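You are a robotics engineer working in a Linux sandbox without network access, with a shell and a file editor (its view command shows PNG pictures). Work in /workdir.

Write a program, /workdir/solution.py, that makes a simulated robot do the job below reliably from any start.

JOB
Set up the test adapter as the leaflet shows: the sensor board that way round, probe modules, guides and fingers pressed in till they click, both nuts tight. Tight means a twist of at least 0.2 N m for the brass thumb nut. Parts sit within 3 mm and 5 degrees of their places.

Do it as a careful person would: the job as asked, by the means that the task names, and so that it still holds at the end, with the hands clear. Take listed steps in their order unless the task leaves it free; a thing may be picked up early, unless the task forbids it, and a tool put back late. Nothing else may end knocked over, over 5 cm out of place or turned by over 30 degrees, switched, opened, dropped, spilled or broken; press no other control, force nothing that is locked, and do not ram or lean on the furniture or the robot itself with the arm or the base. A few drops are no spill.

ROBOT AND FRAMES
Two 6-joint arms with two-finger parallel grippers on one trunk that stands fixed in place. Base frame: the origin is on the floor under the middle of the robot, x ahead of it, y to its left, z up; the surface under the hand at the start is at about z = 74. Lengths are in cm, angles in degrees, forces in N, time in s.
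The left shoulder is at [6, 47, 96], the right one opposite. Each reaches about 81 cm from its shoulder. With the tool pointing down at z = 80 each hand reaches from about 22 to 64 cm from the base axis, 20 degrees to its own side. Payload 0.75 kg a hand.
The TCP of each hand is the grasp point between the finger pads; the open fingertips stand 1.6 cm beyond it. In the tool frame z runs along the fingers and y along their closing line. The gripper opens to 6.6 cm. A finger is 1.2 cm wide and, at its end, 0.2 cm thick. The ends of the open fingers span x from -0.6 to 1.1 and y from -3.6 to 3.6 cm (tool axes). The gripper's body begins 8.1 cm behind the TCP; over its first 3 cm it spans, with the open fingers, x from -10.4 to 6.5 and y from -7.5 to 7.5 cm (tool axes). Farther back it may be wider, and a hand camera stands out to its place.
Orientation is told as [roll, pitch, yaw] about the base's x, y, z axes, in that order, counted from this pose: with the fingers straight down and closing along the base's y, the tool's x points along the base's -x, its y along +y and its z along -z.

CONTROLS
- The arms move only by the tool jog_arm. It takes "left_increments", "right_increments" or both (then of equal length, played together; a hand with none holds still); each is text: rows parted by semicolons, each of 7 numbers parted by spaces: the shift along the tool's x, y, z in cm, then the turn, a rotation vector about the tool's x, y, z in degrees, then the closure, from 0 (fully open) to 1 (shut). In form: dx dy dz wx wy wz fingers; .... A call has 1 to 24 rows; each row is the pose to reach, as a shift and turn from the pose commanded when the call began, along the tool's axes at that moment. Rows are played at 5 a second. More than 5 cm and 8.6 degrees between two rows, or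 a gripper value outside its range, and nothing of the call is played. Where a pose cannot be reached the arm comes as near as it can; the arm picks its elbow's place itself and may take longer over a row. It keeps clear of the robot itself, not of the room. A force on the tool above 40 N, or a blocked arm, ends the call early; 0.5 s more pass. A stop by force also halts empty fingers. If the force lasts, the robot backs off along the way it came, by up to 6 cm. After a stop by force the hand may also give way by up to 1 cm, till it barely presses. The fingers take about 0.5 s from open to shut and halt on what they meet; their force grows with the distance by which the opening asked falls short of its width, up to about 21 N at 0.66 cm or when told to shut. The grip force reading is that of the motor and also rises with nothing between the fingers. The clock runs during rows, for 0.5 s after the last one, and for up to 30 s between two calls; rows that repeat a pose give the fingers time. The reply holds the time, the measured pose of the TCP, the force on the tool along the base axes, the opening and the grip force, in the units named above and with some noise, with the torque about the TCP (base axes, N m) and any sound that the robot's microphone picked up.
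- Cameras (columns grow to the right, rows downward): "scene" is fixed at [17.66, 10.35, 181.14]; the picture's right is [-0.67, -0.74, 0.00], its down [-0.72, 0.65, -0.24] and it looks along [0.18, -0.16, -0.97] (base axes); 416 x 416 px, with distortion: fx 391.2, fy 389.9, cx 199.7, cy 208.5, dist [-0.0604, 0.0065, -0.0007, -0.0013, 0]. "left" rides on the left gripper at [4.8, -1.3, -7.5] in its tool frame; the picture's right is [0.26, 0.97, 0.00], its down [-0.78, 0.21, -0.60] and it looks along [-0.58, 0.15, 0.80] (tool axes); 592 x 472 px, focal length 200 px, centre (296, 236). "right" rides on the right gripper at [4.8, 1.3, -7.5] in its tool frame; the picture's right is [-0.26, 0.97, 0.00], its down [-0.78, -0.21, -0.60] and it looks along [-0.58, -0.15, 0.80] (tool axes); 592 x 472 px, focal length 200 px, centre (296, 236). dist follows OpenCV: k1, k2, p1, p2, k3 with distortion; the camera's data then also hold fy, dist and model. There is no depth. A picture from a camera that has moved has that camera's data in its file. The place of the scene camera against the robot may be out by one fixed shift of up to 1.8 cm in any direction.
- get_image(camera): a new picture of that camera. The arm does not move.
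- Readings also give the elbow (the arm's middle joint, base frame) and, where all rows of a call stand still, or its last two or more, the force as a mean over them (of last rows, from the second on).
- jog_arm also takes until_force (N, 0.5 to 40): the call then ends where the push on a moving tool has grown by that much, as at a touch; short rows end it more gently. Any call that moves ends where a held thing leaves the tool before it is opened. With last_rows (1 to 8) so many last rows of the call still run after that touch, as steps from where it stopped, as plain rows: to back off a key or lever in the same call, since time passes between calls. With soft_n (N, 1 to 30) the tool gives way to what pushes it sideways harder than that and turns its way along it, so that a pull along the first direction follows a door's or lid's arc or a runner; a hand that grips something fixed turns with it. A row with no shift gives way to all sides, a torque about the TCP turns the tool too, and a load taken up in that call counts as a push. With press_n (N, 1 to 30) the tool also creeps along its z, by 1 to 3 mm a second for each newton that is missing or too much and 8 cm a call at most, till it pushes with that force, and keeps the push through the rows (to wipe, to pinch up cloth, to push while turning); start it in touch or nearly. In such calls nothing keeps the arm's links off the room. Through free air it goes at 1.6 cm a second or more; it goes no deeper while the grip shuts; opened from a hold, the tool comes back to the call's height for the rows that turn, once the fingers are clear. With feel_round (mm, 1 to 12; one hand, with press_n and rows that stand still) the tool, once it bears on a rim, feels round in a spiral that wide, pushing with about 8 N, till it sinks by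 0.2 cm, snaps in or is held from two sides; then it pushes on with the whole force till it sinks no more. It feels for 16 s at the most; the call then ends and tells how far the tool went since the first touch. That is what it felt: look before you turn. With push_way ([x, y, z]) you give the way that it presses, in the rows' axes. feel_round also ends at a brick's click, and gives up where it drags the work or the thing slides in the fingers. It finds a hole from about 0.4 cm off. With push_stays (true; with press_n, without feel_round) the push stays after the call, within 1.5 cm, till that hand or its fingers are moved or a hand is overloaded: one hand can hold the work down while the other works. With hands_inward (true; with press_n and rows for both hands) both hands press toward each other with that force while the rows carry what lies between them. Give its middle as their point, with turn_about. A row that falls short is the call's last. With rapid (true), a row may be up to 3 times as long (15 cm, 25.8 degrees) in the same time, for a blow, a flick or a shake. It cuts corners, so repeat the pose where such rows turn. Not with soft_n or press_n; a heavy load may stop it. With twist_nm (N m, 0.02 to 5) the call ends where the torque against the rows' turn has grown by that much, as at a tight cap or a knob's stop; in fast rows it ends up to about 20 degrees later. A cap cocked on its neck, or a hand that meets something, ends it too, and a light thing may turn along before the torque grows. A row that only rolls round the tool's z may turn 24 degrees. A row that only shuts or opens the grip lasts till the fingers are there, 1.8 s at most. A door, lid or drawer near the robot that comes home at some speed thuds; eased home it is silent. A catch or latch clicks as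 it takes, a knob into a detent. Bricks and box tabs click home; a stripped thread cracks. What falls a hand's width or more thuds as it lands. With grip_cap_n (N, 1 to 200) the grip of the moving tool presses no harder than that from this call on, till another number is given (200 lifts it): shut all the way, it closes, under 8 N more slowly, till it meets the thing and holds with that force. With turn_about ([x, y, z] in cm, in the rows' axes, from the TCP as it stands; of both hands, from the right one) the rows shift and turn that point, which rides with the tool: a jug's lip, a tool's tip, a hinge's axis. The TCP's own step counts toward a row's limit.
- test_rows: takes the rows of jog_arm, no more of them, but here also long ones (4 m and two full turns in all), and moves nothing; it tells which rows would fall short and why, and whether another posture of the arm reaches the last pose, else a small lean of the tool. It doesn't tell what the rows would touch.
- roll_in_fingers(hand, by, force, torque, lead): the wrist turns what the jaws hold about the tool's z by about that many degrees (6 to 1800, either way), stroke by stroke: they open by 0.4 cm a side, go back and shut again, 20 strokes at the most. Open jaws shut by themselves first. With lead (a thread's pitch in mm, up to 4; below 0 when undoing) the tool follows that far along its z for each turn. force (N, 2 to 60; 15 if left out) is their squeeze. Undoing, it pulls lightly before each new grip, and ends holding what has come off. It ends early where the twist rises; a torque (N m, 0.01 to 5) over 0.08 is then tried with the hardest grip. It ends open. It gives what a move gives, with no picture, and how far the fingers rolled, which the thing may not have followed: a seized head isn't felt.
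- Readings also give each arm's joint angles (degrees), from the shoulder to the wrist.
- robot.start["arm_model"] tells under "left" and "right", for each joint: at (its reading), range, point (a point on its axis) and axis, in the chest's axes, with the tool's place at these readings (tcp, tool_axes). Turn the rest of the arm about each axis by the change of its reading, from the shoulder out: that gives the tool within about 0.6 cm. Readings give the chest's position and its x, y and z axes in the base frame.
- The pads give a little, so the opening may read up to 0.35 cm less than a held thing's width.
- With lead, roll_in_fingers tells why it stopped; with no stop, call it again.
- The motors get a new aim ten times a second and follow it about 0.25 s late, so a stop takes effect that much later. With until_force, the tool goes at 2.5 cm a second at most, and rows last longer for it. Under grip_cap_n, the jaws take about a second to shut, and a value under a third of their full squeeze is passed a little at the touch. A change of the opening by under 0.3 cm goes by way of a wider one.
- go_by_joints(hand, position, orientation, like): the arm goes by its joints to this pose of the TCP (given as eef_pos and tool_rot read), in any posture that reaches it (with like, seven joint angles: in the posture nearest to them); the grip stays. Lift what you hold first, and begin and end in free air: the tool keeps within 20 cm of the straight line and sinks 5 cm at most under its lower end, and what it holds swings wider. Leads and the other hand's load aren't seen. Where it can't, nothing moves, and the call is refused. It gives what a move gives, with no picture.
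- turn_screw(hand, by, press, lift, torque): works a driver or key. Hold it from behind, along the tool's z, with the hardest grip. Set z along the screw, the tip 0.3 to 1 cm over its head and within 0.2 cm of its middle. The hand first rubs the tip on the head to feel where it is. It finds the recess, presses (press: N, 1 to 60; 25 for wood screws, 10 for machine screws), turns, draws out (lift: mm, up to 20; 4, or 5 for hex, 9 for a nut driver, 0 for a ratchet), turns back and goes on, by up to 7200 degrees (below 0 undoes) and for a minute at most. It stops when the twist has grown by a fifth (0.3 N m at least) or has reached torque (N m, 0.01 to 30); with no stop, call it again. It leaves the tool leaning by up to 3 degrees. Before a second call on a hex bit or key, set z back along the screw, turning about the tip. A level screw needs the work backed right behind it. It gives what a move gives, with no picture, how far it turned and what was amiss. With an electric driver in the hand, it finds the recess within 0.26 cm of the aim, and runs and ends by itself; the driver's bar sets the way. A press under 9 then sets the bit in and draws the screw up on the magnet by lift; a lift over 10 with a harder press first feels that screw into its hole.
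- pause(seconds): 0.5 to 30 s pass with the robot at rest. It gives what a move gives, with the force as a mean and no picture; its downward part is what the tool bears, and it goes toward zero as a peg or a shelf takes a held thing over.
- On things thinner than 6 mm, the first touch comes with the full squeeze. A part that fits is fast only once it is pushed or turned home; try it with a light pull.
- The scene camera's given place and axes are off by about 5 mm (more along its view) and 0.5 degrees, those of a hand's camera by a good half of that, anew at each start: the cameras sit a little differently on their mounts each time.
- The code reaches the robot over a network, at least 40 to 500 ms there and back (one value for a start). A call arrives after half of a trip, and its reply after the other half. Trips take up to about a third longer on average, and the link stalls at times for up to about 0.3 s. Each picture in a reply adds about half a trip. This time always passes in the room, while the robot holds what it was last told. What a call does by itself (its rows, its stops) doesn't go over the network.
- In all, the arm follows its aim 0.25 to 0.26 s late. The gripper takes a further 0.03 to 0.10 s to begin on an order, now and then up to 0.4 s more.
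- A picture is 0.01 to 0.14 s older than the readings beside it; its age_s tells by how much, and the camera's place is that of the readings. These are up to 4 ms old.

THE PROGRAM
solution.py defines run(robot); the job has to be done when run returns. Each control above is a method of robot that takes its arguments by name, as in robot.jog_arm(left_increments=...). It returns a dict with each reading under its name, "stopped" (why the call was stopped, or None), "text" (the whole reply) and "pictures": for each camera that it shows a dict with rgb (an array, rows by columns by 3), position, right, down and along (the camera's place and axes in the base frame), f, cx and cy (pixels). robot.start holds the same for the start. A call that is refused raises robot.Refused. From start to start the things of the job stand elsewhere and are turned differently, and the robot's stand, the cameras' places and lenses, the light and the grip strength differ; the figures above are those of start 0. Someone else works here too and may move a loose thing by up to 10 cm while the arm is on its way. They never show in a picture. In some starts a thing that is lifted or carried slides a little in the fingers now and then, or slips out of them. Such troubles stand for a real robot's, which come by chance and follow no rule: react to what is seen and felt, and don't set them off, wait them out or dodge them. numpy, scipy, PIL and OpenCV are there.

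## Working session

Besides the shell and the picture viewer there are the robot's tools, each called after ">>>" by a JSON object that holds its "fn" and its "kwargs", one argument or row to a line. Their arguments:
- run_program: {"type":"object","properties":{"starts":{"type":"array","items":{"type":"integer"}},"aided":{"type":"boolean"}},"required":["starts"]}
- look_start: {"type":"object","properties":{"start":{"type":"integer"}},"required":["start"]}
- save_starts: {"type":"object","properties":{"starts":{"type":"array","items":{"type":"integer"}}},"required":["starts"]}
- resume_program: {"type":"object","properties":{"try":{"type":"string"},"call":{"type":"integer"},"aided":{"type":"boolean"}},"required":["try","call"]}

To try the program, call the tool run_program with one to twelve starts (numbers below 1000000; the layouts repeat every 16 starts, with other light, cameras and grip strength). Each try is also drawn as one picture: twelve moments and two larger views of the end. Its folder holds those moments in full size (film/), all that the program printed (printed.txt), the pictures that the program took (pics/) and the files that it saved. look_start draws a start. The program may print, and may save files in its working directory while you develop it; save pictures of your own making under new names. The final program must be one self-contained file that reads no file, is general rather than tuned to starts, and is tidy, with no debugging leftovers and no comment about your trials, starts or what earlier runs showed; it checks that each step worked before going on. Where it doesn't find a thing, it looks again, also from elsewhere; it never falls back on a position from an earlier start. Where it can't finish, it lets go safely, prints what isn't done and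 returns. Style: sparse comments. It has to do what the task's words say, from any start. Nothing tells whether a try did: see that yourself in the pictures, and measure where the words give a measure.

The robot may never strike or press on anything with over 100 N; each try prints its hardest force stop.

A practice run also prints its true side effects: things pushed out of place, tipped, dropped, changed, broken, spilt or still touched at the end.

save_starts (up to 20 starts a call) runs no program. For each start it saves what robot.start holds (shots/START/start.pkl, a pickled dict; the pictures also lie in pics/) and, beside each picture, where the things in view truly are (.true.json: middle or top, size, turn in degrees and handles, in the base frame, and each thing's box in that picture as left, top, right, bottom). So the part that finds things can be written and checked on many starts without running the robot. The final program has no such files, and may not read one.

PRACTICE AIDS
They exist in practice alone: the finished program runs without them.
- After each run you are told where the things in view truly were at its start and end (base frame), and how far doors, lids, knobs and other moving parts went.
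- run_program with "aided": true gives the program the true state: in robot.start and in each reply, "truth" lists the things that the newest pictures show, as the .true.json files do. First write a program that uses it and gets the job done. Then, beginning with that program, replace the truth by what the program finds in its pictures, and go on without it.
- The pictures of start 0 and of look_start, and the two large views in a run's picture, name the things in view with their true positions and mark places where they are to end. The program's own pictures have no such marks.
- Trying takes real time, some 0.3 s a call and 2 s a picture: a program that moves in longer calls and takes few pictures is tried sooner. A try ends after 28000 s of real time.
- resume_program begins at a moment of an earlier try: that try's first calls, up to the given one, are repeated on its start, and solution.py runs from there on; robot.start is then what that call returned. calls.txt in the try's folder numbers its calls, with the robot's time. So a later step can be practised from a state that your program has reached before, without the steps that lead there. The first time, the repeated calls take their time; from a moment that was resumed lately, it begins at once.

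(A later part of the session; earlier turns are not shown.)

```bash
cd /workdir; cat src/c_arm.py
```

```text
# ------------------------------------------------------------------ the hand

OPEN = 6.6
BLADE = np.array([(-0.23, 0.05, 1.7), (0.75, 0.05, 1.7), (-0.23, 0.25, 1.7), (0.75, 0.25, 1.7), (2.15, 0.45, -4.0),
                  (2.15, 2.67, -4.0), (-2.65, 0.7, -5.1), (-2.4, 0.75, -5.7), (-2.0, 2.7, -5.5)])
KNUCKLE = np.array([(x, d, z) for x, z in ((2.15, -4.0), (2.5, -4.7), (2.58, -5.4), (2.3, -5.8), (0, -5.9))
                    for d in (0.55, 2.75)])
SLIDE = np.array([(x, d, z) for x in (-1.9, 1.95) for d in (0.78, 2.75) for z in (-5.8, -7.4)])


def on_finger(points, width, sign):
    return (np.asarray(points, float) + [0, width / 2, 0]) * [1, sign, 1]


def finger_edges(width):
    shape = Shape()
    for sign in (-1, 1):
        shape.line(*on_finger([(0.71, 0.57, 1.72), (1.48, 1.97, -1.78)], width, sign))
        shape.line(*on_finger([(-0.23, 0.09, 1.72), (-2.41, 0.68, -4.28)], width, sign))
        shape.line(*on_finger([(0.71, 0.05, 1.72), (-0.23, 0.05, 1.72)], width, sign), 2.0)
    return shape


class Halt(Exception):
    """A step did not work out."""


# ------------------------------------------------------------------- the arm

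STIFFNESS = np.radians([77.0, 260.0, 220.0, 48.0, 80.0, 12.0])
LIMITS = np.array([[-170, 170], [-100, 68.8], [22, 160], [-168, 168], [-100, 121], [-168, 168]])


def pose_read(reply, side):
    turn = Rotation.from_euler('xyz', reply[side + '_tool_rot'], degrees=True).as_matrix()
    return frame(reply[side + '_eef_pos'], turn @ DOWN)


def gap(A, B):
    """Shift and turn from A to B along the base's axes."""
    return np.r_[B[:3, 3] - A[:3, 3], unrot(B[:3, :3] @ A[:3, :3].T)]


class Arm:
    """One arm. Poses are true ones: the readings with the joints' offsets added.

    Friction leaves each joint a dead band round its aim; lean tells at which end of it the joint rests.
    """

    def __init__(self, robot, side, heard):
        self.robot, self.side, self.heard = robot, side, heard
        self.shoulder = sided(side, frame(SHOULDER))[:3, 3]
        self.nominal = inv(pose_read(robot.start, side)) @ View(robot.start['pictures'][side]).pose
        self.errors = np.zeros(12)
        self.take(robot.start)
        self.aim, self.lean, self.lost = self.q.copy(), np.zeros(6), True
        self.trim, self.closure, self.slope = np.zeros((2, 6)), 0.0, UP

    def take(self, reply):
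        self.fuse(np.delete(reply[self.side + '_joint angles'], 2).astype(float), pose_read(reply, self.side))
        self.width = float(reply[self.side + '_width'])
        self.heard += re.findall('snap|pop', str(reply.get('heard')))
        self.reply = reply

    def fuse(self, q, T):
        weight = 1 / np.r_[[0.015] * 3, [0.05] * 3]
        A = np.vstack([jacobian(self.side, q) * weight[:, None], np.eye(6) / 0.08])
        self.q = q + np.linalg.lstsq(A, np.r_[gap(forward(self.side, q), T) * weight, np.zeros(6)], rcond=None)[0]

    @property
    def pose(self):
        return forward(self.side, self.q + self.errors[:6])

    def camera(self, errors=None):
        errors = self.errors if errors is None else errors
        return forward(self.side, self.q + errors[:6]) @ nudge(self.nominal, errors[6:])

    def joints(self, T, near=None):
        return joints_for(self.side, T, None if near is None else near + self.errors[:6]) - self.errors[:6]

    def view_of(self, picture):
        view = View(picture)
        self.fuse(self.q, view.pose @ inv(self.nominal))
        view.pose = nudge(self.nominal, self.errors[6:])
        mask = np.zeros_like(view.free)
        for part in (BLADE, KNUCKLE, SLIDE):
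            for sign in (-1, 1):
                outline = np.clip(view.project(on_finger(part, self.width, sign)), -5000, 5000)
                cv2.fillConvexPoly(mask, cv2.convexHull(np.rint(outline).astype(np.int32)), 1)
        view.free[cv2.dilate(mask, np.ones((7, 7), np.uint8)) > 0] = 0
        view.pose = self.camera()
        return view

    def look(self):
        return self.view_of(self.robot.get_image(camera=self.side)['pictures'][self.side])

    def silhouette(self, view):
        """The pixels of another camera's view that this arm may cover."""
        mask = np.zeros_like(view.free)
        hand = apply(self.pose, [(0, 0, -HAND), (-9, 0, -11), (2, 0, -8), (0, 0, -3)])
        chain = np.vstack([self.shoulder - 15 * UP, self.shoulder, self.reply[self.side + '_elbow'], hand])
        for point in apply(inv(view.pose), np.linspace(chain[:-1], chain[1:], 8).reshape(-1, 3)):
            if point[2] > 10:
                cv2.circle(mask, tuple(int(v) for v in view.pixels(point)), int(9.5 * view.focal[0] / point[2]), 1, -1)
        return mask

    def band(self, q):
        """Middle and half width of each joint's dead band, which follow the arm's weight."""
        J = jacobian(self.side, q)
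        elbow = 30.6 * np.sin(np.radians(q[1] + 11.2))
        wrist = norm(wrist_of(self.side, forward(self.side, q))[:2])
        sag = 0.12 + 0.02 * elbow + 0.0112 * wrist + 0.25 * max(-J[2, 4], 0)
        middle = np.array([0, -sag, -0.42, 1.1 * J[2, 3], 0.4 * J[2, 4], 0])
        return middle, np.array([0.13, 0.1 + 0.68 * sag, 0.4, 0.15, 0.19, 0.14])

    def send(self, aims):
        """Plays joint aims in one call; returns whether it ran to its end."""
        start = forward(self.side, self.aim)
        rows = ';'.join(' '.join('%.4f' % v for v in np.r_[between(start, forward(self.side, q)), self.closure])
                        for q in aims)
        reply = self.robot.jog_arm(**{self.side + '_increments': rows})
        self.aim = np.array(aims[-1])
        self.take(reply)
        if reply['stopped'] or 'out of reach' in reply['text']:
            self.aim, self.lean, self.lost = self.q + self.band(self.q)[0], np.zeros(6), True
            return False
        return True

    def play(self, aims):
        """Sends the aims in as many rows and calls as the limits ask for."""
        rows, last = [], self.aim
        for q in aims:
            step = gap(forward(self.side, last), forward(self.side, q))
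            n = int(max(norm(step[:3]) / 4.5, norm(step[3:]) / 7.8, np.abs(q - last).max() / 12)) + 1
            rows += [last + (q - last) * k / n for k in range(1, n + 1)]
            last = q
        rows += 3 * [last] * bool(last[2] < 36)  # a nearly straight arm takes longer to settle
        for part in np.array_split(np.array(rows), -(-len(rows) // 24)):
            if not self.send(part):
                raise Halt(str(self.reply['stopped'] or 'the %s hand fell short' % self.side).split(';')[0])

    def regain(self):
        """Makes the commanded pose known again; the hand must be in free air."""
        aim = self.q + self.band(self.q)[0]
        aim[2] = max(aim[2], LIMITS[2, 0] + 4)
        T = forward(self.side, aim)
        turn = Rotation.from_matrix(T[:3, :3] @ DOWN).as_euler('xyz', degrees=True)
        try:
            self.take(self.robot.go_by_joints(hand=self.side, position=T[:3, 3].tolist(), orientation=turn.tolist(),
                                              like=np.insert(aim, 2, 0).tolist()))
        except self.robot.Refused:
            return
        self.aim, self.lean, self.lost = aim, np.zeros(6), False

    def offset(self, q, lean):
        """How far the aim must lie from q for the joints to come to rest there from that side."""
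        middle, half = self.band(q)
        return middle + 0.95 * half * lean + (self.trim[0] * (1 - lean) + self.trim[1] * (1 + lean)) / 2

    def follow(self, path, width=None):
        """Moves along joint angles, taking up each joint's dead band."""
        if self.lost:
            self.regain()
        aims, last, path = [], self.q, np.array(path)
        if width is not None:
            self.closure, aims = float(np.clip(1 - width / OPEN, 0, 1)), [self.aim] * 2
        for k, q in enumerate(path):
            ahead = path[min(k + 1, len(path) - 1):] - last
            first = ahead[(np.abs(ahead) > 0.06).argmax(0), np.arange(6)]
            lean = np.where(np.abs(first) > 0.06, np.sign(first), self.lean)
            if k == 0 and (lean != self.lean)[:3].any():
                aims.append(last + 0.9 * self.offset(last, lean) + 0.1 * self.offset(last, self.lean))
            aims.append(q + self.offset(q, lean))
            self.lean, last = lean, q
        self.play(aims)

    def outward(self, T):
        return unit(np.r_[T[:2, 3] - self.shoulder[:2], 0])

    def slope_at(self, T):
        """A way up from T, per cm of height, along which the elbow keeps turning to one side."""
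        out, q = self.outward(T), self.joints(T, self.q)
        up, near = ((self.joints(shifted(T, 0.3 * way), q) - q)[2] / 0.3 for way in (UP, -out))
        lean = max(0.0, 0.055 + (up + 0.2) / max(near, 0.5))
        if lean > 0.22 or q[2] < 33:
            lean = np.clip(-0.055 + (up - 0.2) / max(near, 0.5), -0.22, 0)
        return UP + lean * out

    def rise(self, T, height):
        """Goes to a place over T from which every joint comes down to it from one definite side."""
        low = self.joints(T, self.q)
        step = self.joints(shifted(T, height * self.slope), low) - low
        goal = low + np.where(np.abs(step) < 0.3, np.where(step < -0.15, -0.3, 0.3), step)
        self.follow([self.q + (goal - self.q) * t for t in (0.35, 0.7, 0.9, 1.0)])

    def land(self, T):
        """Comes down the slope to T in free air; what each joint then lacks teaches the trim."""
        height, start = max(self.pose[2, 3] - T[2, 3], 0.1), self.q
        heights = np.linspace(height, 0, int(height / 0.25) + 2)
        line = np.array([self.joints(shifted(T, h * self.slope), start) for h in heights])
        aside = np.clip((heights / height - 0.4) / 0.6, 0, 1)[:, None] * (start - line[0])
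        self.follow(np.clip(line + aside, np.minimum(start, line[-1]), np.maximum(start, line[-1]))[1:])
        for j in np.flatnonzero(np.abs(line[-1] - start) > 0.12):
            side, lack = int(self.lean[j] > 0), np.clip(line[-1, j] - self.q[j], -0.35, 0.35)
            self.trim[side, j] = np.clip(self.trim[side, j] + 0.4 * lack, -0.6, 0.6)

    def hover(self, T, point, height, tolerance):
        """Lands over T, anew till that point of the tool lies on the slope down to it; returns how high it then is."""
        self.slope = self.slope_at(shifted(T, (height / 2 + 0.5) * UP))
        for k in range(4):
            self.rise(shifted(T, height * self.slope), 1.6)
            self.land(shifted(T, height * self.slope))
            off = apply(self.pose, point) - apply(T, point)
            dbg('   hover', off - off[2] * self.slope * [1, 1, 0], 'slant %.2f' % (self.slope @ self.outward(T)), self.reply[self.side + '_ft_force'][2])
            if norm(off - off[2] * self.slope) < tolerance + 0.02 * k:
                break
        return off[2]

    def slide(self, depth):
        """Goes on down the slope after a landing, with the joints' friction as it is."""
        step = self.joints(shifted(self.pose, -depth * self.slope), self.q) - self.q
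        self.ramp(self.aim + step, int(abs(depth) / 0.25) + 1)

    def straight(self, step, pace):
        """Joint angles along a straight line, easing out."""
        A, q, path = self.pose, self.q, []
        n = int(max(norm(step[:3]) / pace, norm(step[3:]) / 4) * 1.4) + 2
        for t in np.sin(np.arange(1, n + 1) / n * np.pi / 2):
            q = self.joints(frame(A[:3, 3] + t * step[:3], rot(t * step[3:]) @ A[:3, :3]), q)
            q[2] = max(q[2], LIMITS[2, 0] - 2)
            path.append(q)
        return path

    def course(self, q0, q1, places, pace=3.5, turning=(0.0, 1.0)):
        """Joint angles that lead the TCP through the places while the wrist's joints turn evenly."""
        places = np.array(places)
        lengths = np.r_[0, np.cumsum(np.linalg.norm(np.diff(places, axis=0), axis=1) + 1e-6)]
        turn = np.abs(q1 - q0).max() / (turning[1] - turning[0])
        n = int(max(lengths[-1] / pace, turn / 7) * 1.25) + 3
        offsets, path, q = self.errors[:6], [], q0 + self.errors[:6]
        for s in np.arange(1, n) / n:
            t = s - 0.1 * np.sin(2 * np.pi * s)
            place = np.array([np.interp(t * lengths[-1], lengths, places[:, i]) for i in range(3)])
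            q = np.r_[q[:3], (q0 + offsets + np.interp(t, turning, (0, 1)) * (q1 - q0))[3:]]
            for _ in range(12):
                wrist = wrist_of(self.side, frame(place, forward(self.side, q)[:3, :3]))
                wrist[:2] *= min(1.0, np.sqrt(max(60.15 ** 2 - wrist[2] ** 2, 1)) / norm(wrist[:2]))
                q[:3] += 0.7 * (arm_joints(wrist) - q[:3])
            path.append(q - offsets)
        return path + [q1]

    def move(self, T, pace=2.5):
        step = gap(self.pose, T)
        if norm(step[3:]) > 12:
            self.follow(self.course(self.q, self.joints(T, self.q), [self.pose[:3, 3], T[:3, 3]], pace))
        else:
            self.follow(self.straight(step, pace))

    def way(self, T, height):
        """Joint angles that lead up to that height, across and down to T."""
        here, there = self.pose[:3, 3], T[:3, 3]
        top = [np.r_[p[:2], max(height, p[2])] for p in (here, there)]
        lengths = np.array([top[0][2] - here[2], norm(top[1] - top[0]), top[1][2] - there[2]]) + 0.5
        turning = np.cumsum(lengths)[:2] / lengths.sum() + np.array([-0.3, 0.3]) * lengths[[0, 2]] / lengths.sum()
        return self.course(self.q, self.joints(T), [here, *top, there], turning=turning)

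    def fingers(self, width, rows=3):
        self.closure = float(np.clip(1 - width / OPEN, 0, 1))
        self.send([self.aim] * rows)

    def ramp(self, aim, rows=3):
        self.play([self.aim + (aim - self.aim) * k / rows for k in range(1, rows + 1)])

    def push(self, q, down, outward, at):
        """Aims beyond the joint angles q so that the hand, held there, bears on a point with that force.

        Only the shoulder gives; friction keeps the other joints from wandering.
        """
        J, force = jacobian(self.side, q + self.errors[:6]), outward * self.outward(self.pose) - down * UP
        moment = np.cross(at - self.pose[:3, 3], force)
        load = (np.degrees(J[:3].T @ force) + J[3:].T @ moment) / 100 / STIFFNESS
        self.lean = np.eye(6)[1]
        self.ramp(q + self.offset(q, self.lean) + load, 2)


class Rig:
    """Learns the joints' offsets, the cameras' mounts and the base plate's place from pictures of the plate."""

    def __init__(self, arms, base):
        self.arms = arms
        own = np.r_[0.5, 0.5, 0.5, 3.5, 3.5, 3.5, 0.3, 0.3, 0.35, 0.25, 0.25, 0.25]
        self.state = np.r_[np.zeros(24), base[:3, 3], yaw_of(base)]
        self.cov = np.diag(np.r_[own, own, 1.2, 1.2, 0.03, 2.5] ** 2)

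    def base(self, state=None):
        state = self.state if state is None else state
        return frame(state[24:27], rz(state[27]))

    def own(self, arm, state):
        k = 12 * self.arms.index(arm)
        return state[k:k + 12]

    def linear(self, seen):
        now = seen(self.state)
        return now, np.array([between(now, seen(self.state + 0.01 * e)) for e in np.eye(28)]).T / 0.01

    def update(self, seen, measured, noise):
        start = self.state
        for _ in range(2):
            now, H = self.linear(seen)
            gain = self.cov @ H.T @ np.linalg.inv(H @ self.cov @ H.T + noise)
            self.state = start + gain @ (between(now, measured) + H @ (self.state - start))
        self.cov = self.cov - gain @ H @ self.cov
        for arm in self.arms:
            arm.errors = self.own(arm, self.state).copy()

    def doubt(self, arm, T):
        """Covariance of a thing's pose as this arm's camera would tell it."""
        H = self.linear(lambda state: inv(arm.camera(self.own(arm, state))) @ T)[1]
        return H @ self.cov @ H.T

    def learn_mount(self, arm, picture):
        view = View(picture)
        view.pose, T = np.eye(4), inv(arm.nominal)
        weak = carried(spread([0.4] * 3, [0.3] * 3), T)
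        fit = locate(view, finger_edges(arm.width), T, weak)
        if fit.share > 0.75:
            self.update(lambda state: inv(nudge(arm.nominal, self.own(arm, state)[6:])), fit.pose,
                        np.linalg.inv(fit.info) + np.diag(np.square([0.02, 0.02, 0.02, 0.1, 0.1, 0.1])))
        return fit.share > 0.75

    def learn_base(self, arm, view, shape, others=()):
        """Fits the base plate in this view; returns its pose there, or None."""
        def seen(state):
            return inv(arm.camera(self.own(arm, state))) @ self.base(state)

        flex = carried(spread([0.07] * 3, [0.12] * 3), inv(arm.pose) @ self.base())
        H = self.linear(seen)[1]
        cov = H @ self.cov @ H.T + np.linalg.inv(flex)
        search = locate if np.sqrt(np.diag(cov)[:3].max()) > 0.2 else lambda *a: refine(*a[:3], *a[2:], (4, 3, 2, 2))
        fit = search(view, shape, self.base(), np.linalg.inv(2 * cov), others)
        if fit.share < 0.45 or fit.count < 25:
            return None
        measured = inv(view.pose) @ fit.pose
        self.update(seen, measured, 2 * np.linalg.inv(fit.info) + np.linalg.inv(flex))
        view.pose = arm.camera()
        return view.pose @ measured
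```

```bash
cd /workdir; cat src/f_bench.py
```

```text
# ---------------------------------------------------------- finding the parts

WORK_AREA = ((53.0, -5.0), (28.0, 52.0))
ASIDE = frame((24, -56, 100), leaning(-25, 5))
BASE_VIEWS = (((-6.5, -10, 16), 30, 15), ((-4.5, -4, 14), 0, 35), ((-1.5, -12, 12), 80, 30))
SWEEP = ((48, -11), (48, 6), (50, -30), (66, -36), (50, 26), (34, -22), (34, -2), (34, 20), (64, 22), (45, -48))
TOPS = {TRAY: 1.2, STAND: 4.2, BASE: 0.0, CARRIER: PLATE, BOARD: 0.16, BAR: BRIDGE}
ALONE = [('mat', rim((0, 0), np.full(2, 4.0), 1.0), 4.0)]
TIPPED = np.array([0.6, 0.6, 1.0, 7.0, 12.0, 4.0])
HOLES = {TRAY: POCKETS, STAND: STANDS}
BLENDS = {'black': (TRAY, STAND), 'grey': (BASE, CARRIER)}
GROUND = dict.fromkeys((CARRIER, BOARD, BAR), TABLE + 1.2)


def colour_match(view, thing, pose):
    """How well the picture shows a thing's own colour at that pose."""
    colour, points, _ = thing.rest.spots[0]
    points = apply(pose @ inv(thing.rest.pose), points)
    points = points[view.sees(view.project(points))]
    return tint(view, colour, points[None])[0] if len(points) else 0.0


def as_laid_out(kind, area):
    """The kind, rests and levels of a search for a thing that nobody has dropped."""
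    return kind, kind.rests[:1], [(GROUND.get(kind, TABLE), area, None)]


class Bench:
    """Keeps track of the things on the table, looks for them, and leads the hands clear of them."""

    def __init__(self, robot):
        self.robot, self.things, self.heard, self.misses = robot, [], [], []
        self.arms = [Arm(robot, side, self.heard) for side in ('left', 'right')]
        self.hold = self.active = self.rig = self.scene = None

    def every(self, kind):
        return [thing for thing in self.things if thing.kind is kind]

    def placed(self, *skip):
        skip += (self.hold.thing,) if self.hold else ()
        return [(thing.kind.shape, thing.pose) for thing in self.things
                if thing not in skip and not thing.astray and not (thing.holder and thing.holder.astray)]

    def in_view(self, *skip):
        return self.placed(*skip) + ([(self.hold.thing.kind.shape, self.hold.place)] if self.hold else [])

    def go(self, arm, T):
        """Travels to T at the lowest height that keeps the hand and its load clear."""
        if self.active not in (None, arm):
            self.go(self.active, sided(self.active.side, ASIDE))
        self.active = arm
        if arm.lost:
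            arm.regain()
        room, hold = Room(self.placed()), self.hold
        parts = [TIP_CORNERS] + ([apply(hold.pose, skin(hold.thing.kind.shape)[::5])] if hold else [])
        hang = max(pose[2, 3] - apply(pose, np.vstack(parts))[:, 2].min() for pose in (arm.pose, T))

        def leeway(q):
            pose = forward(arm.side, q + arm.errors[:6])
            fingers, body = room.clearance(arm.side, pose, arm.width)
            return min(fingers, body - 0.3, room.distance(hold.thing.kind.shape, pose @ hold.pose) if hold else 1.0)

        wanted = min(1.0, leeway(arm.q) - 0.1, leeway(arm.joints(T)) - 0.1)
        close = norm(gap(arm.pose, T)[:2]) < 3 and norm(gap(arm.pose, T)[3:]) < 20
        best = -np.inf, None
        for floor in (0.0, 81.0, 83.5, 86.0, 89.0, 94.0)[not close:]:
            path = arm.way(T, floor + hang)
            least = min(leeway((a + b) / 2) for a, b in zip(path, path[1:]))
            least = min([least] + [leeway(q) for q in path])
            best = (least, path) if least > best[0] + 0.1 else best
            if least >= wanted:
                break
        dbg('go', arm.side, T[:3, 3], 'floor', floor, 'least %.2f wanted %.2f' % (best[0], wanted), len(path))
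        if best[0] < min(wanted, 0.0) - 0.2:
            raise Halt('the %s hand has no free way' % arm.side)
        arm.follow(best[1])

    def widen(self, arm, width):
        """Sets the empty fingers to that width, higher up if something is in their way."""
        room = Room(self.placed())
        clear = [room.clearance(arm.side, arm.pose, w)[0] for w in np.linspace(arm.width, width, 8)]
        if min(clear) < min(0.25, clear[0] - 0.05):
            dbg('  widen higher', min(clear), clear[0])
            self.go(arm, shifted(arm.pose, max(88 - arm.pose[2, 3], 2) * UP))
        arm.fingers(width, 1)

    def overview(self):
        """A scene picture; where a dark arm may hide the table, the picture from the start shines through."""
        picture = self.robot.get_image(camera='scene')['pictures']['scene']
        view, before = View(picture), View(self.robot.start['pictures']['scene'])
        hidden = sum(arm.silhouette(view) for arm in self.arms)[..., None] > 0
        self.scene = View(dict(picture, rgb=np.maximum(view.rgb, before.rgb * hidden)))
        return self.scene

    def vantage(self, place, height=21.0):
        """Takes a hand camera over that place on the table; returns the arm, or None if it is out of reach."""
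        for arm in sorted(self.arms, key=lambda a: norm(a.shoulder[:2] - place) - 8 * (a is self.active)):
            way = unit(np.r_[place - arm.shoulder[:2], 0])
            for tilt in (5, 12, 19, 26, 33):
                R = leaning(np.degrees(np.arctan2(way[1], way[0])), tilt)
                eye = np.r_[place, TABLE + height] - way * height * np.tan(np.radians(tilt + 17))
                T = frame(eye - R @ arm.nominal[:3, 3], R)
                if strain(arm, T) < 2.5 and min(Room(self.placed()).clearance(arm.side, T, OPEN)) > 1.5:
                    self.widen(arm, OPEN)
                    self.go(arm, T)
                    return arm
        return None

    def outlooks(self, places):
        for place in places:
            arm = self.vantage(np.array(place, float))
            if arm:
                yield arm, arm.look(), (place, (14, 14))

    def supports(self, kind, area):
        """The levels on which a thing may lie in that area: height, part of the area, and what carries it."""
        levels = [(z, area, None) for z in {TABLE, GROUND.get(kind, TABLE)}]
        for thing in self.things:
            if thing.kind in TOPS and not thing.astray and kind not in (TRAY, STAND):
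                outline = apply(thing.pose, skin(thing.kind.shape))[:, :2]
                low = np.maximum(outline.min(0), np.subtract(*area))
                high = np.minimum(outline.max(0), np.add(*area))
                if (high > low).all():
                    levels.append((thing.pose[2, 3] + TOPS[thing.kind], ((low + high) / 2, (high - low) / 2), thing))
        return levels

    def room_for(self, view, kind, pose, support):
        """Whether a thing could lie like that: on its support, in sight, and clear of the known things."""
        others = self.placed(*(self.every(LEAFLET) if kind in TOPS else ()))
        middle = apply(pose, skin(kind.shape).mean(0, keepdims=True))
        if support and (np.abs(apply(inv(support.pose), middle[0])) - skin(support.kind.shape).max(0))[:2].max() > 0.3:
            return False
        return Room(others).distance(kind.shape, pose) > -0.35 and not any(
            norm(apply(T, skin(shape).mean(0)) - middle) < 1.25 or distance_to(shape, apply(inv(T), middle))[0] < 0.3
            or shape.hides(apply(inv(T), view.pose[:3, 3]), apply(inv(T), middle), 0)[0] for shape, T in others)

    def proposals(self, view, kind, rests, levels):
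        """Where the colours fit a thing of that kind, best first: score, rest, pose and support."""
        found = []
        for rest in rests:
            yaws = np.arange(0, max(rest.span, 1), 6 if np.ptp(skin(kind.shape)) > 10 else 15)
            for z, part, support in levels:
                found += [(score, rest, level @ rest.pose, support)
                          for score, level in hunt(view, rest.spots, part, z, yaws, 5)
                          if score > 0.55 and self.room_for(view, kind, level @ rest.pose, support)]
        return sorted(found, key=lambda option: -option[0])

    def postures(self, view, kind, proposals):
        """For each coloured blob among the proposals, the ways to lie that match its outline."""
        eye, middle, blobs, found = view.pose[:3, 3], kind.paint[0][1].mean(0), [], []
        for score, seen, pose, support in proposals:
            ray, floor, tried = apply(pose, middle) - eye, (pose @ inv(seen.pose))[2, 3], []
            if len(blobs) > 4 or any(on is support and norm(np.cross(unit(other), ray)) < 1.5 for other, on in blobs):
                continue
            blobs.append((ray, support))
            for rest in kind.rests:
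                for yaw in range(0, max(rest.span, 1), 15):
                    T = frame(floor * UP, rz(yaw)) @ rest.pose
                    at = apply(T, middle)
                    match, T = cover(view, kind.paint, shifted(T, eye + ray * (at[2] - eye[2]) / ray[2] - at), 0.9)
                    tried.append((score + 0.6 * (match - 0.55), rest, T, support))
            tried.sort(key=lambda option: -option[0])
            firsts = [next(option for option in tried if option[1] is rest) for rest in kind.rests]
            found += [option for k, option in enumerate(tried) if (k < 3 or any(option is first for first in firsts))
                      and self.room_for(view, kind, option[2], support)]
        return sorted(found, key=lambda option: -option[0])

    def tracings(self, view, kind, levels):
        """Proposals by edges alone, for a small thing on supports of its own colour."""
        found = []
        for z, part, support in levels:
            places = corners(*(np.arange(c - h, c + h, 0.2) for c, h in zip(*part)), (z,))
            places = places[distance_to(support.kind.shape, apply(inv(support.pose), places)) < 0.2]
            for rest in kind.rests:
                traced = trace(view, kind.shape, rest.pose, places, range(0, max(rest.span, 1), 12))
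                found += [(score + 0.12 * (support.kind in HOLES), rest, T, support)
                          for score, T in traced if score > 0.55]
        found.sort(key=lambda option: -option[0])
        return list(islice((option for option in found[:300] if self.room_for(view, kind, *option[2:])), 6))

    def candidates(self, view, kind, levels):
        """Proposals for a small thing that has fallen: on the table, on other things, or back into a holder."""
        plain, alike, sunk = [], [], {}
        for z, part, support in levels:
            blends = support and support.kind in BLENDS.get(kind.paint[0][0], ())
            (alike if blends else plain).append((z, part, support))
        found = self.postures(view, kind, self.proposals(view, kind, kind.rests, plain))[:10]
        found += self.tracings(view, kind, alike)
        for score, _, pose, support in reversed(found):
            for hole in HOLES.get(support and support.kind, ()):
                if norm(apply(support.pose, hole)[:2] - apply(pose, skin(kind.shape).mean(0))[:2]) < 1.3:
                    sunk[tuple(hole)] = score, kind.rests[0], support.pose @ frame(hole), support
        return found + list(sunk.values())

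    def fit(self, arm, view, shape, pose, rest, own, others):
        """Fits a shape that lies near that pose; own is the doubt about it in its level frame."""
        cov = self.rig.doubt(arm, pose) + np.linalg.inv(carried(spread(own), rest.pose))
        fit = locate(view, shape, pose, np.linalg.inv(cov), others)
        if np.ptp(skin(shape)[:, 1]) > 20 and fit.share < 0.8:  # a long plate also matches when slid along its length
            other = locate(view, shape, fit.pose, spread(0.1, 2.5, 0.04, 0.12, 0.12, 0.5), others)
            return other if other.share > fit.share + 0.05 else fit
        return fit

    def spot(self, arm, view, kind, rests, levels):
        """The thing of that kind that colours and edges bear out best in a hand camera's view: merit, rest and pose."""
        best = 0.0, None, None
        found = self.candidates(view, kind, levels) if len(rests) > 1 else self.proposals(view, kind, rests, levels)[:7]
        for score, rest, pose, _ in found:
            turn = 0.01 if not rest.span else 3 if kind in TOPS else 9
            fit = self.fit(arm, view, kind.shape, pose, rest, (0.35, 0.35, 0.05, 0.5, 0.5, turn), self.placed())
            if kind in TOPS and len(levels) > 1:
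                tipped = fit
                for scale in (1.0, 0.6):
                    tipped = self.fit(arm, view, kind.shape, tipped.pose, rest, scale * TIPPED, self.placed())
                fit = tipped if tipped.share > fit.share + 0.07 else fit
            merit = score + fit.share - 0.15 * sum(r is rest and norm(gap(T, pose)[:2]) < 1.2 for r, T in self.misses)
            dbg('  cand', kind.name, kind.rests.index(rest), pose[:3, 3], 'yaw %.0f score %.2f share %.2f n %d' % (yaw_of(pose @ inv(rest.pose)), score, fit.share, fit.count))
            if fit.share > 0.35 and fit.count > 5 and merit > best[0]:
                best = merit, rest, fit.pose
        dbg('  spot %.2f' % best[0], best[1] and (kind.rests.index(best[1]), apply(best[2], skin(kind.shape).mean(0))), snap('spot', view, [(kind.shape, best[2])] if best[1] else []), truth(self.robot, kind))
        return best

    def seek(self, arm, view, kind, rests, levels):
        """Looks for a thing in that view, and closer if in doubt; returns a margin (over 0 if sure), rest and pose."""
        (merit, rest, pose), least = self.spot(arm, view, kind, rests, levels), 1.6
        if 1.15 < merit and (merit < least or len(rests) > 1):
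            arm = self.vantage(pose[:2, 3], 24.0 if kind in TOPS else 17.0)
            if arm:
                area, least = (pose[:2, 3], (2.5, 2.5)), 1.48
                merit, rest, pose = self.spot(arm, arm.look(), kind, rests, [(z, area, on) for z, _, on in levels])
        return merit - least, rest, pose

    def shift(self, thing, pose):
        """Moves a thing in the record, with what it holds."""
        for other in self.things:
            if other.holder is thing:
                other.pose = pose @ inv(thing.pose) @ other.pose
        thing.pose = pose

    def holder_of(self, kind, pose):
        """The holder in which a part at that pose sticks, if any."""
        for holder in self.things:
            points = apply(inv(holder.pose) @ pose, skin(kind.shape))
            if holder.kind in HOLES and distance_to(holder.kind.shape, points).min() < -0.45:
                return holder
        return None

    def find(self, thing):
        """Looks for a thing that has gone astray: near its last place first, then all over the table."""
        kind, last = thing.kind, thing.pose[:2, 3]
        around = [last + step for step in ((0, 0), (-9, 0), (0, -10), (0, 10), (7, 0))]
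        distinct = kind not in TOPS and kind.rests[0].spots[0][0] in HUES
        best, sure = (-0.3 * distinct, None, None), 0.0 if distinct or kind in TOPS else 0.24
        for places in (around, sorted(SWEEP, key=lambda place: norm(place - last))):
            for arm, view, area in self.outlooks(places):
                found = self.seek(arm, view, kind, kind.rests, self.supports(kind, area))
                best = found if found[0] > best[0] else best
                if best[0] > sure:
                    break
            margin, rest, pose = best
            if rest and (distinct or margin > sure or places is not around):
                thing.holder = None if kind in TOPS else self.holder_of(kind, pose)
                thing.rest, thing.astray, thing.fumbles = rest, False, thing.fumbles + 2 * (margin <= 0)
                return self.shift(thing, min((pose @ turn for turn in kind.turns[:1 if kind.round else 2]),
                                             key=lambda T: norm(between(thing.pose, T)[3:])))
        raise Halt('the %s is nowhere to be seen' % kind.name)

    def sight(self, arm, thing):
        """Measures a thing, with its holder, from close by; marks it as astray if it isn't there."""
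        view, main = arm.look(), thing.holder or thing
        shape, kids = Shape().add(main.kind.shape), [other for other in self.things if other.holder is main]
        for kid in kids:
            shape.add(kid.kind.shape, apply(inv(main.pose), kid.pose[:3, 3]))
        tip, turn = (0.12 if main.rest is main.kind.rests[0] else 2.0), (2.0 if main.kind in TOPS else 6.0)
        own = 0.6, 0.6, 0.04, tip, tip, turn if main.rest.span else 0.01
        own = 0.6 * TIPPED if main.kind in TOPS and lean_of(main.pose) > 1.5 else own
        fit = self.fit(arm, view, shape, main.pose, main.rest, own, self.placed(main, *kids))
        match = colour_match(view, thing, fit.pose @ inv(main.pose) @ thing.pose)
        dbg('sight', thing.kind.name, 'share %.2f n %d tint %.2f' % (fit.share, fit.count, match), between(main.pose, fit.pose), snap('sight', view, [(shape, fit.pose)]))
        if fit.share < (0.42 if main.kind in TOPS else 0.5) or (match < 0.2 and fit.share < 0.7 and not kids):
            main.astray = True
            self.misses.append((main.rest, main.pose))
            raise Halt('the %s is not where it was' % main.kind.name)
        self.shift(main, fit.pose)
        if match < 0.2 and thing.holder:
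            thing.astray, thing.holder = True, None
            raise Halt('the %s is not in its holder' % thing.kind.name)

    def calibrate(self, base):
        self.rig = Rig(self.arms, base)
        for arm in self.arms:
            known, good = self.rig.learn_mount(arm, self.robot.start['pictures'][arm.side]), 0
            for place, heading, tilt in BASE_VIEWS * 2:
                T = sided(arm.side, frame(place, leaning(heading, tilt)))
                self.go(arm, shifted(T, self.rig.base()[:3, 3]))
                picture = self.robot.get_image(camera=arm.side)['pictures'][arm.side]
                known = known or self.rig.learn_mount(arm, picture)
                good += self.rig.learn_base(arm, arm.view_of(picture), BASE.shape) is not None
                dbg('calib', arm.side, known, good, arm.errors, self.rig.state[24:])
                if good == len(BASE_VIEWS):
                    break
            if good < 2:
                raise Halt('the %s camera cannot make out the base plate' % arm.side)
        self.scene.pose = shifted(self.scene.pose, (self.rig.base() - base)[:3, 3] * [1, 1, 0])

    def add(self, kind, pose):
        thing = Thing(kind, pose @ kind.turns[1] if len(kind.turns) == 2 and abs(yaw_of(pose)) >= 90 else pose)
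        self.things.append(thing)
        dbg('found', kind.name, pose[:3, 3], '%.1f' % yaw_of(thing.pose))
        return thing

    def fill(self, view, holder, places, kinds, height):
        """Shares the kinds out among a holder's places by the colours seen there."""
        spots = apply(holder.pose, places[:, None] + patch((0, 0), (1.0, 1.0), height))
        match = np.array([tint(view, kind.rests[0].spots[0][0], spots) for kind in kinds])
        for k, i in zip(*linear_sum_assignment(-match)):
            self.things.append(Thing(kinds[k], holder.pose @ frame(places[i]), holder))
        dbg('fill', [(kinds[k].name[:3], i, '%.2f' % match[k, i]) for k, i in zip(*linear_sum_assignment(-match))])

    def survey(self):
        """Finds the base plate, calibrates the arms on it, and finds every part."""
        for arm in self.arms:
            self.go(arm, sided(arm.side, ASIDE))
        for _ in range(3):
            found = self.proposals(self.overview(), *as_laid_out(BASE, WORK_AREA))
            if found and found[0][0] > 0.9:
                break
        if not found:
            raise Halt('the base plate is nowhere to be seen')
        base = self.add(BASE, found[0][2])
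        self.calibrate(base.pose)
        base.pose = self.rig.base()
        self.find_leaflet(base.pose)
        self.gather([TRAY, STAND, CARRIER, BOARD, BAR])
        self.gather(2 * [NUT, SHORT_SLEEVE, TALL_SLEEVE])
        dbg(snap('scene', self.scene, self.placed()))

    def glimpse(self, missing):
        """Takes from a steep scene picture what it shows beyond doubt; returns places to look for the rest."""
        hints = []
        for kind in dict.fromkeys(missing):
            if kind in (SHORT_SLEEVE, TALL_SLEEVE):
                found = hunt(self.scene, kind.rests[0].spots + ALONE, WORK_AREA, TABLE, [0], 2)
                hints += [pose[:2, 3] for _, pose in found]
                continue
            found = self.proposals(self.scene, *as_laid_out(kind, WORK_AREA))
            dbg('scene', kind.name, ['%.2f' % f[0] for f in found])
            for score, _, pose, _ in found[:missing.count(kind)]:
                if score > 0.8 and self.scene.pose[2, 2] < -0.9 and self.room_for(self.scene, kind, pose, None):
                    self.stock(self.scene, self.add(kind, pose))
                    missing.remove(kind)
                else:
                    hints.append(pose[:2, 3])
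        dbg('hints', hints)
        return hints

    def gather(self, missing):
        """Finds a thing of each of these kinds, upright and in its first place."""
        places = self.glimpse(missing) + list(SWEEP) + list(np.add(SWEEP, (4, 7)))
        unknown = (place for place in places
                   if missing and min(norm(thing.pose[:2, 3] - place) for thing in self.things) > 1.5)
        for arm, view, area in self.outlooks(unknown):
            kinds = list(dict.fromkeys(missing))
            while kinds:
                merits = {kind: self.spot(arm, view, *as_laid_out(kind, area))[0] for kind in kinds}
                best = max(merits, key=merits.get)
                margin, _, pose = self.seek(arm, view, *as_laid_out(best, area))
                if margin > 0:
                    self.stock(view, self.add(best, pose))
                    missing.remove(best)
                kinds = [kind for kind in kinds
                         if merits[kind] > 1.15 and kind in missing and (margin > 0 or kind is not best)]
        if missing:
            raise Halt('not found: ' + ', '.join(kind.name for kind in missing))

    def find_leaflet(self, base):
        """Notes the card that leans back behind the base plate."""
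        behind, lean = (base[:2, 3] + (14, 0), (8, 25)), frame(turn=ry(32))
        for score, level in hunt(self.scene, LEAFLET.rests[0].spots, behind, TABLE, np.arange(-30, 31, 4)):
            fit = locate(self.scene, LEAFLET.shape, level @ frame((1, 0, 0)) @ lean,
                         carried(spread(0.6, 1.5, 0.05, 0.1, 2, 2), lean))
            dbg('leaflet %.2f %.2f' % (score, fit.share))
            if score > 0.7 or fit.share > 0.5:
                self.add(LEAFLET, fit.pose if fit.share > 0.5 else level @ lean)

    def find_rack(self, view):
        """Notes the black rails under the three plates, so that they aren't taken for a part later."""
        middle = np.mean([self.every(kind)[0].pose for kind in (CARRIER, BAR)], 0)
        level = frame(np.r_[middle[:2, 3], TABLE], rz(yaw_of(middle)))
        places = apply(level, corners((0,), np.arange(-1.8, 1.9, 0.15), (0,)))
        scores = likeness(view, RACK.rests[0].spots, places, level[:3, :3])
        dbg('rack %.2f' % scores.max(), scores.argmax() * 0.15 - 1.8)
        if scores.max() > 0.55:
            self.add(RACK, frame(places[scores.argmax()], level[:3, :3]))

    def stock(self, view, thing):
        """Notes what comes with a thing that was found in this view."""
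        if thing.kind in (CARRIER, BAR) and self.every(CARRIER) and self.every(BAR):
            self.find_rack(view)
        if thing.kind is TRAY:
            self.fill(view, thing, POCKETS, 2 * [RED, BLUE, YELLOW, GUIDE], 0.9)
        if thing.kind is STAND:
            self.fill(view, thing, STANDS, [WHITE_PIN, WHITE_PIN, ORANGE_PIN], 1.2)
```

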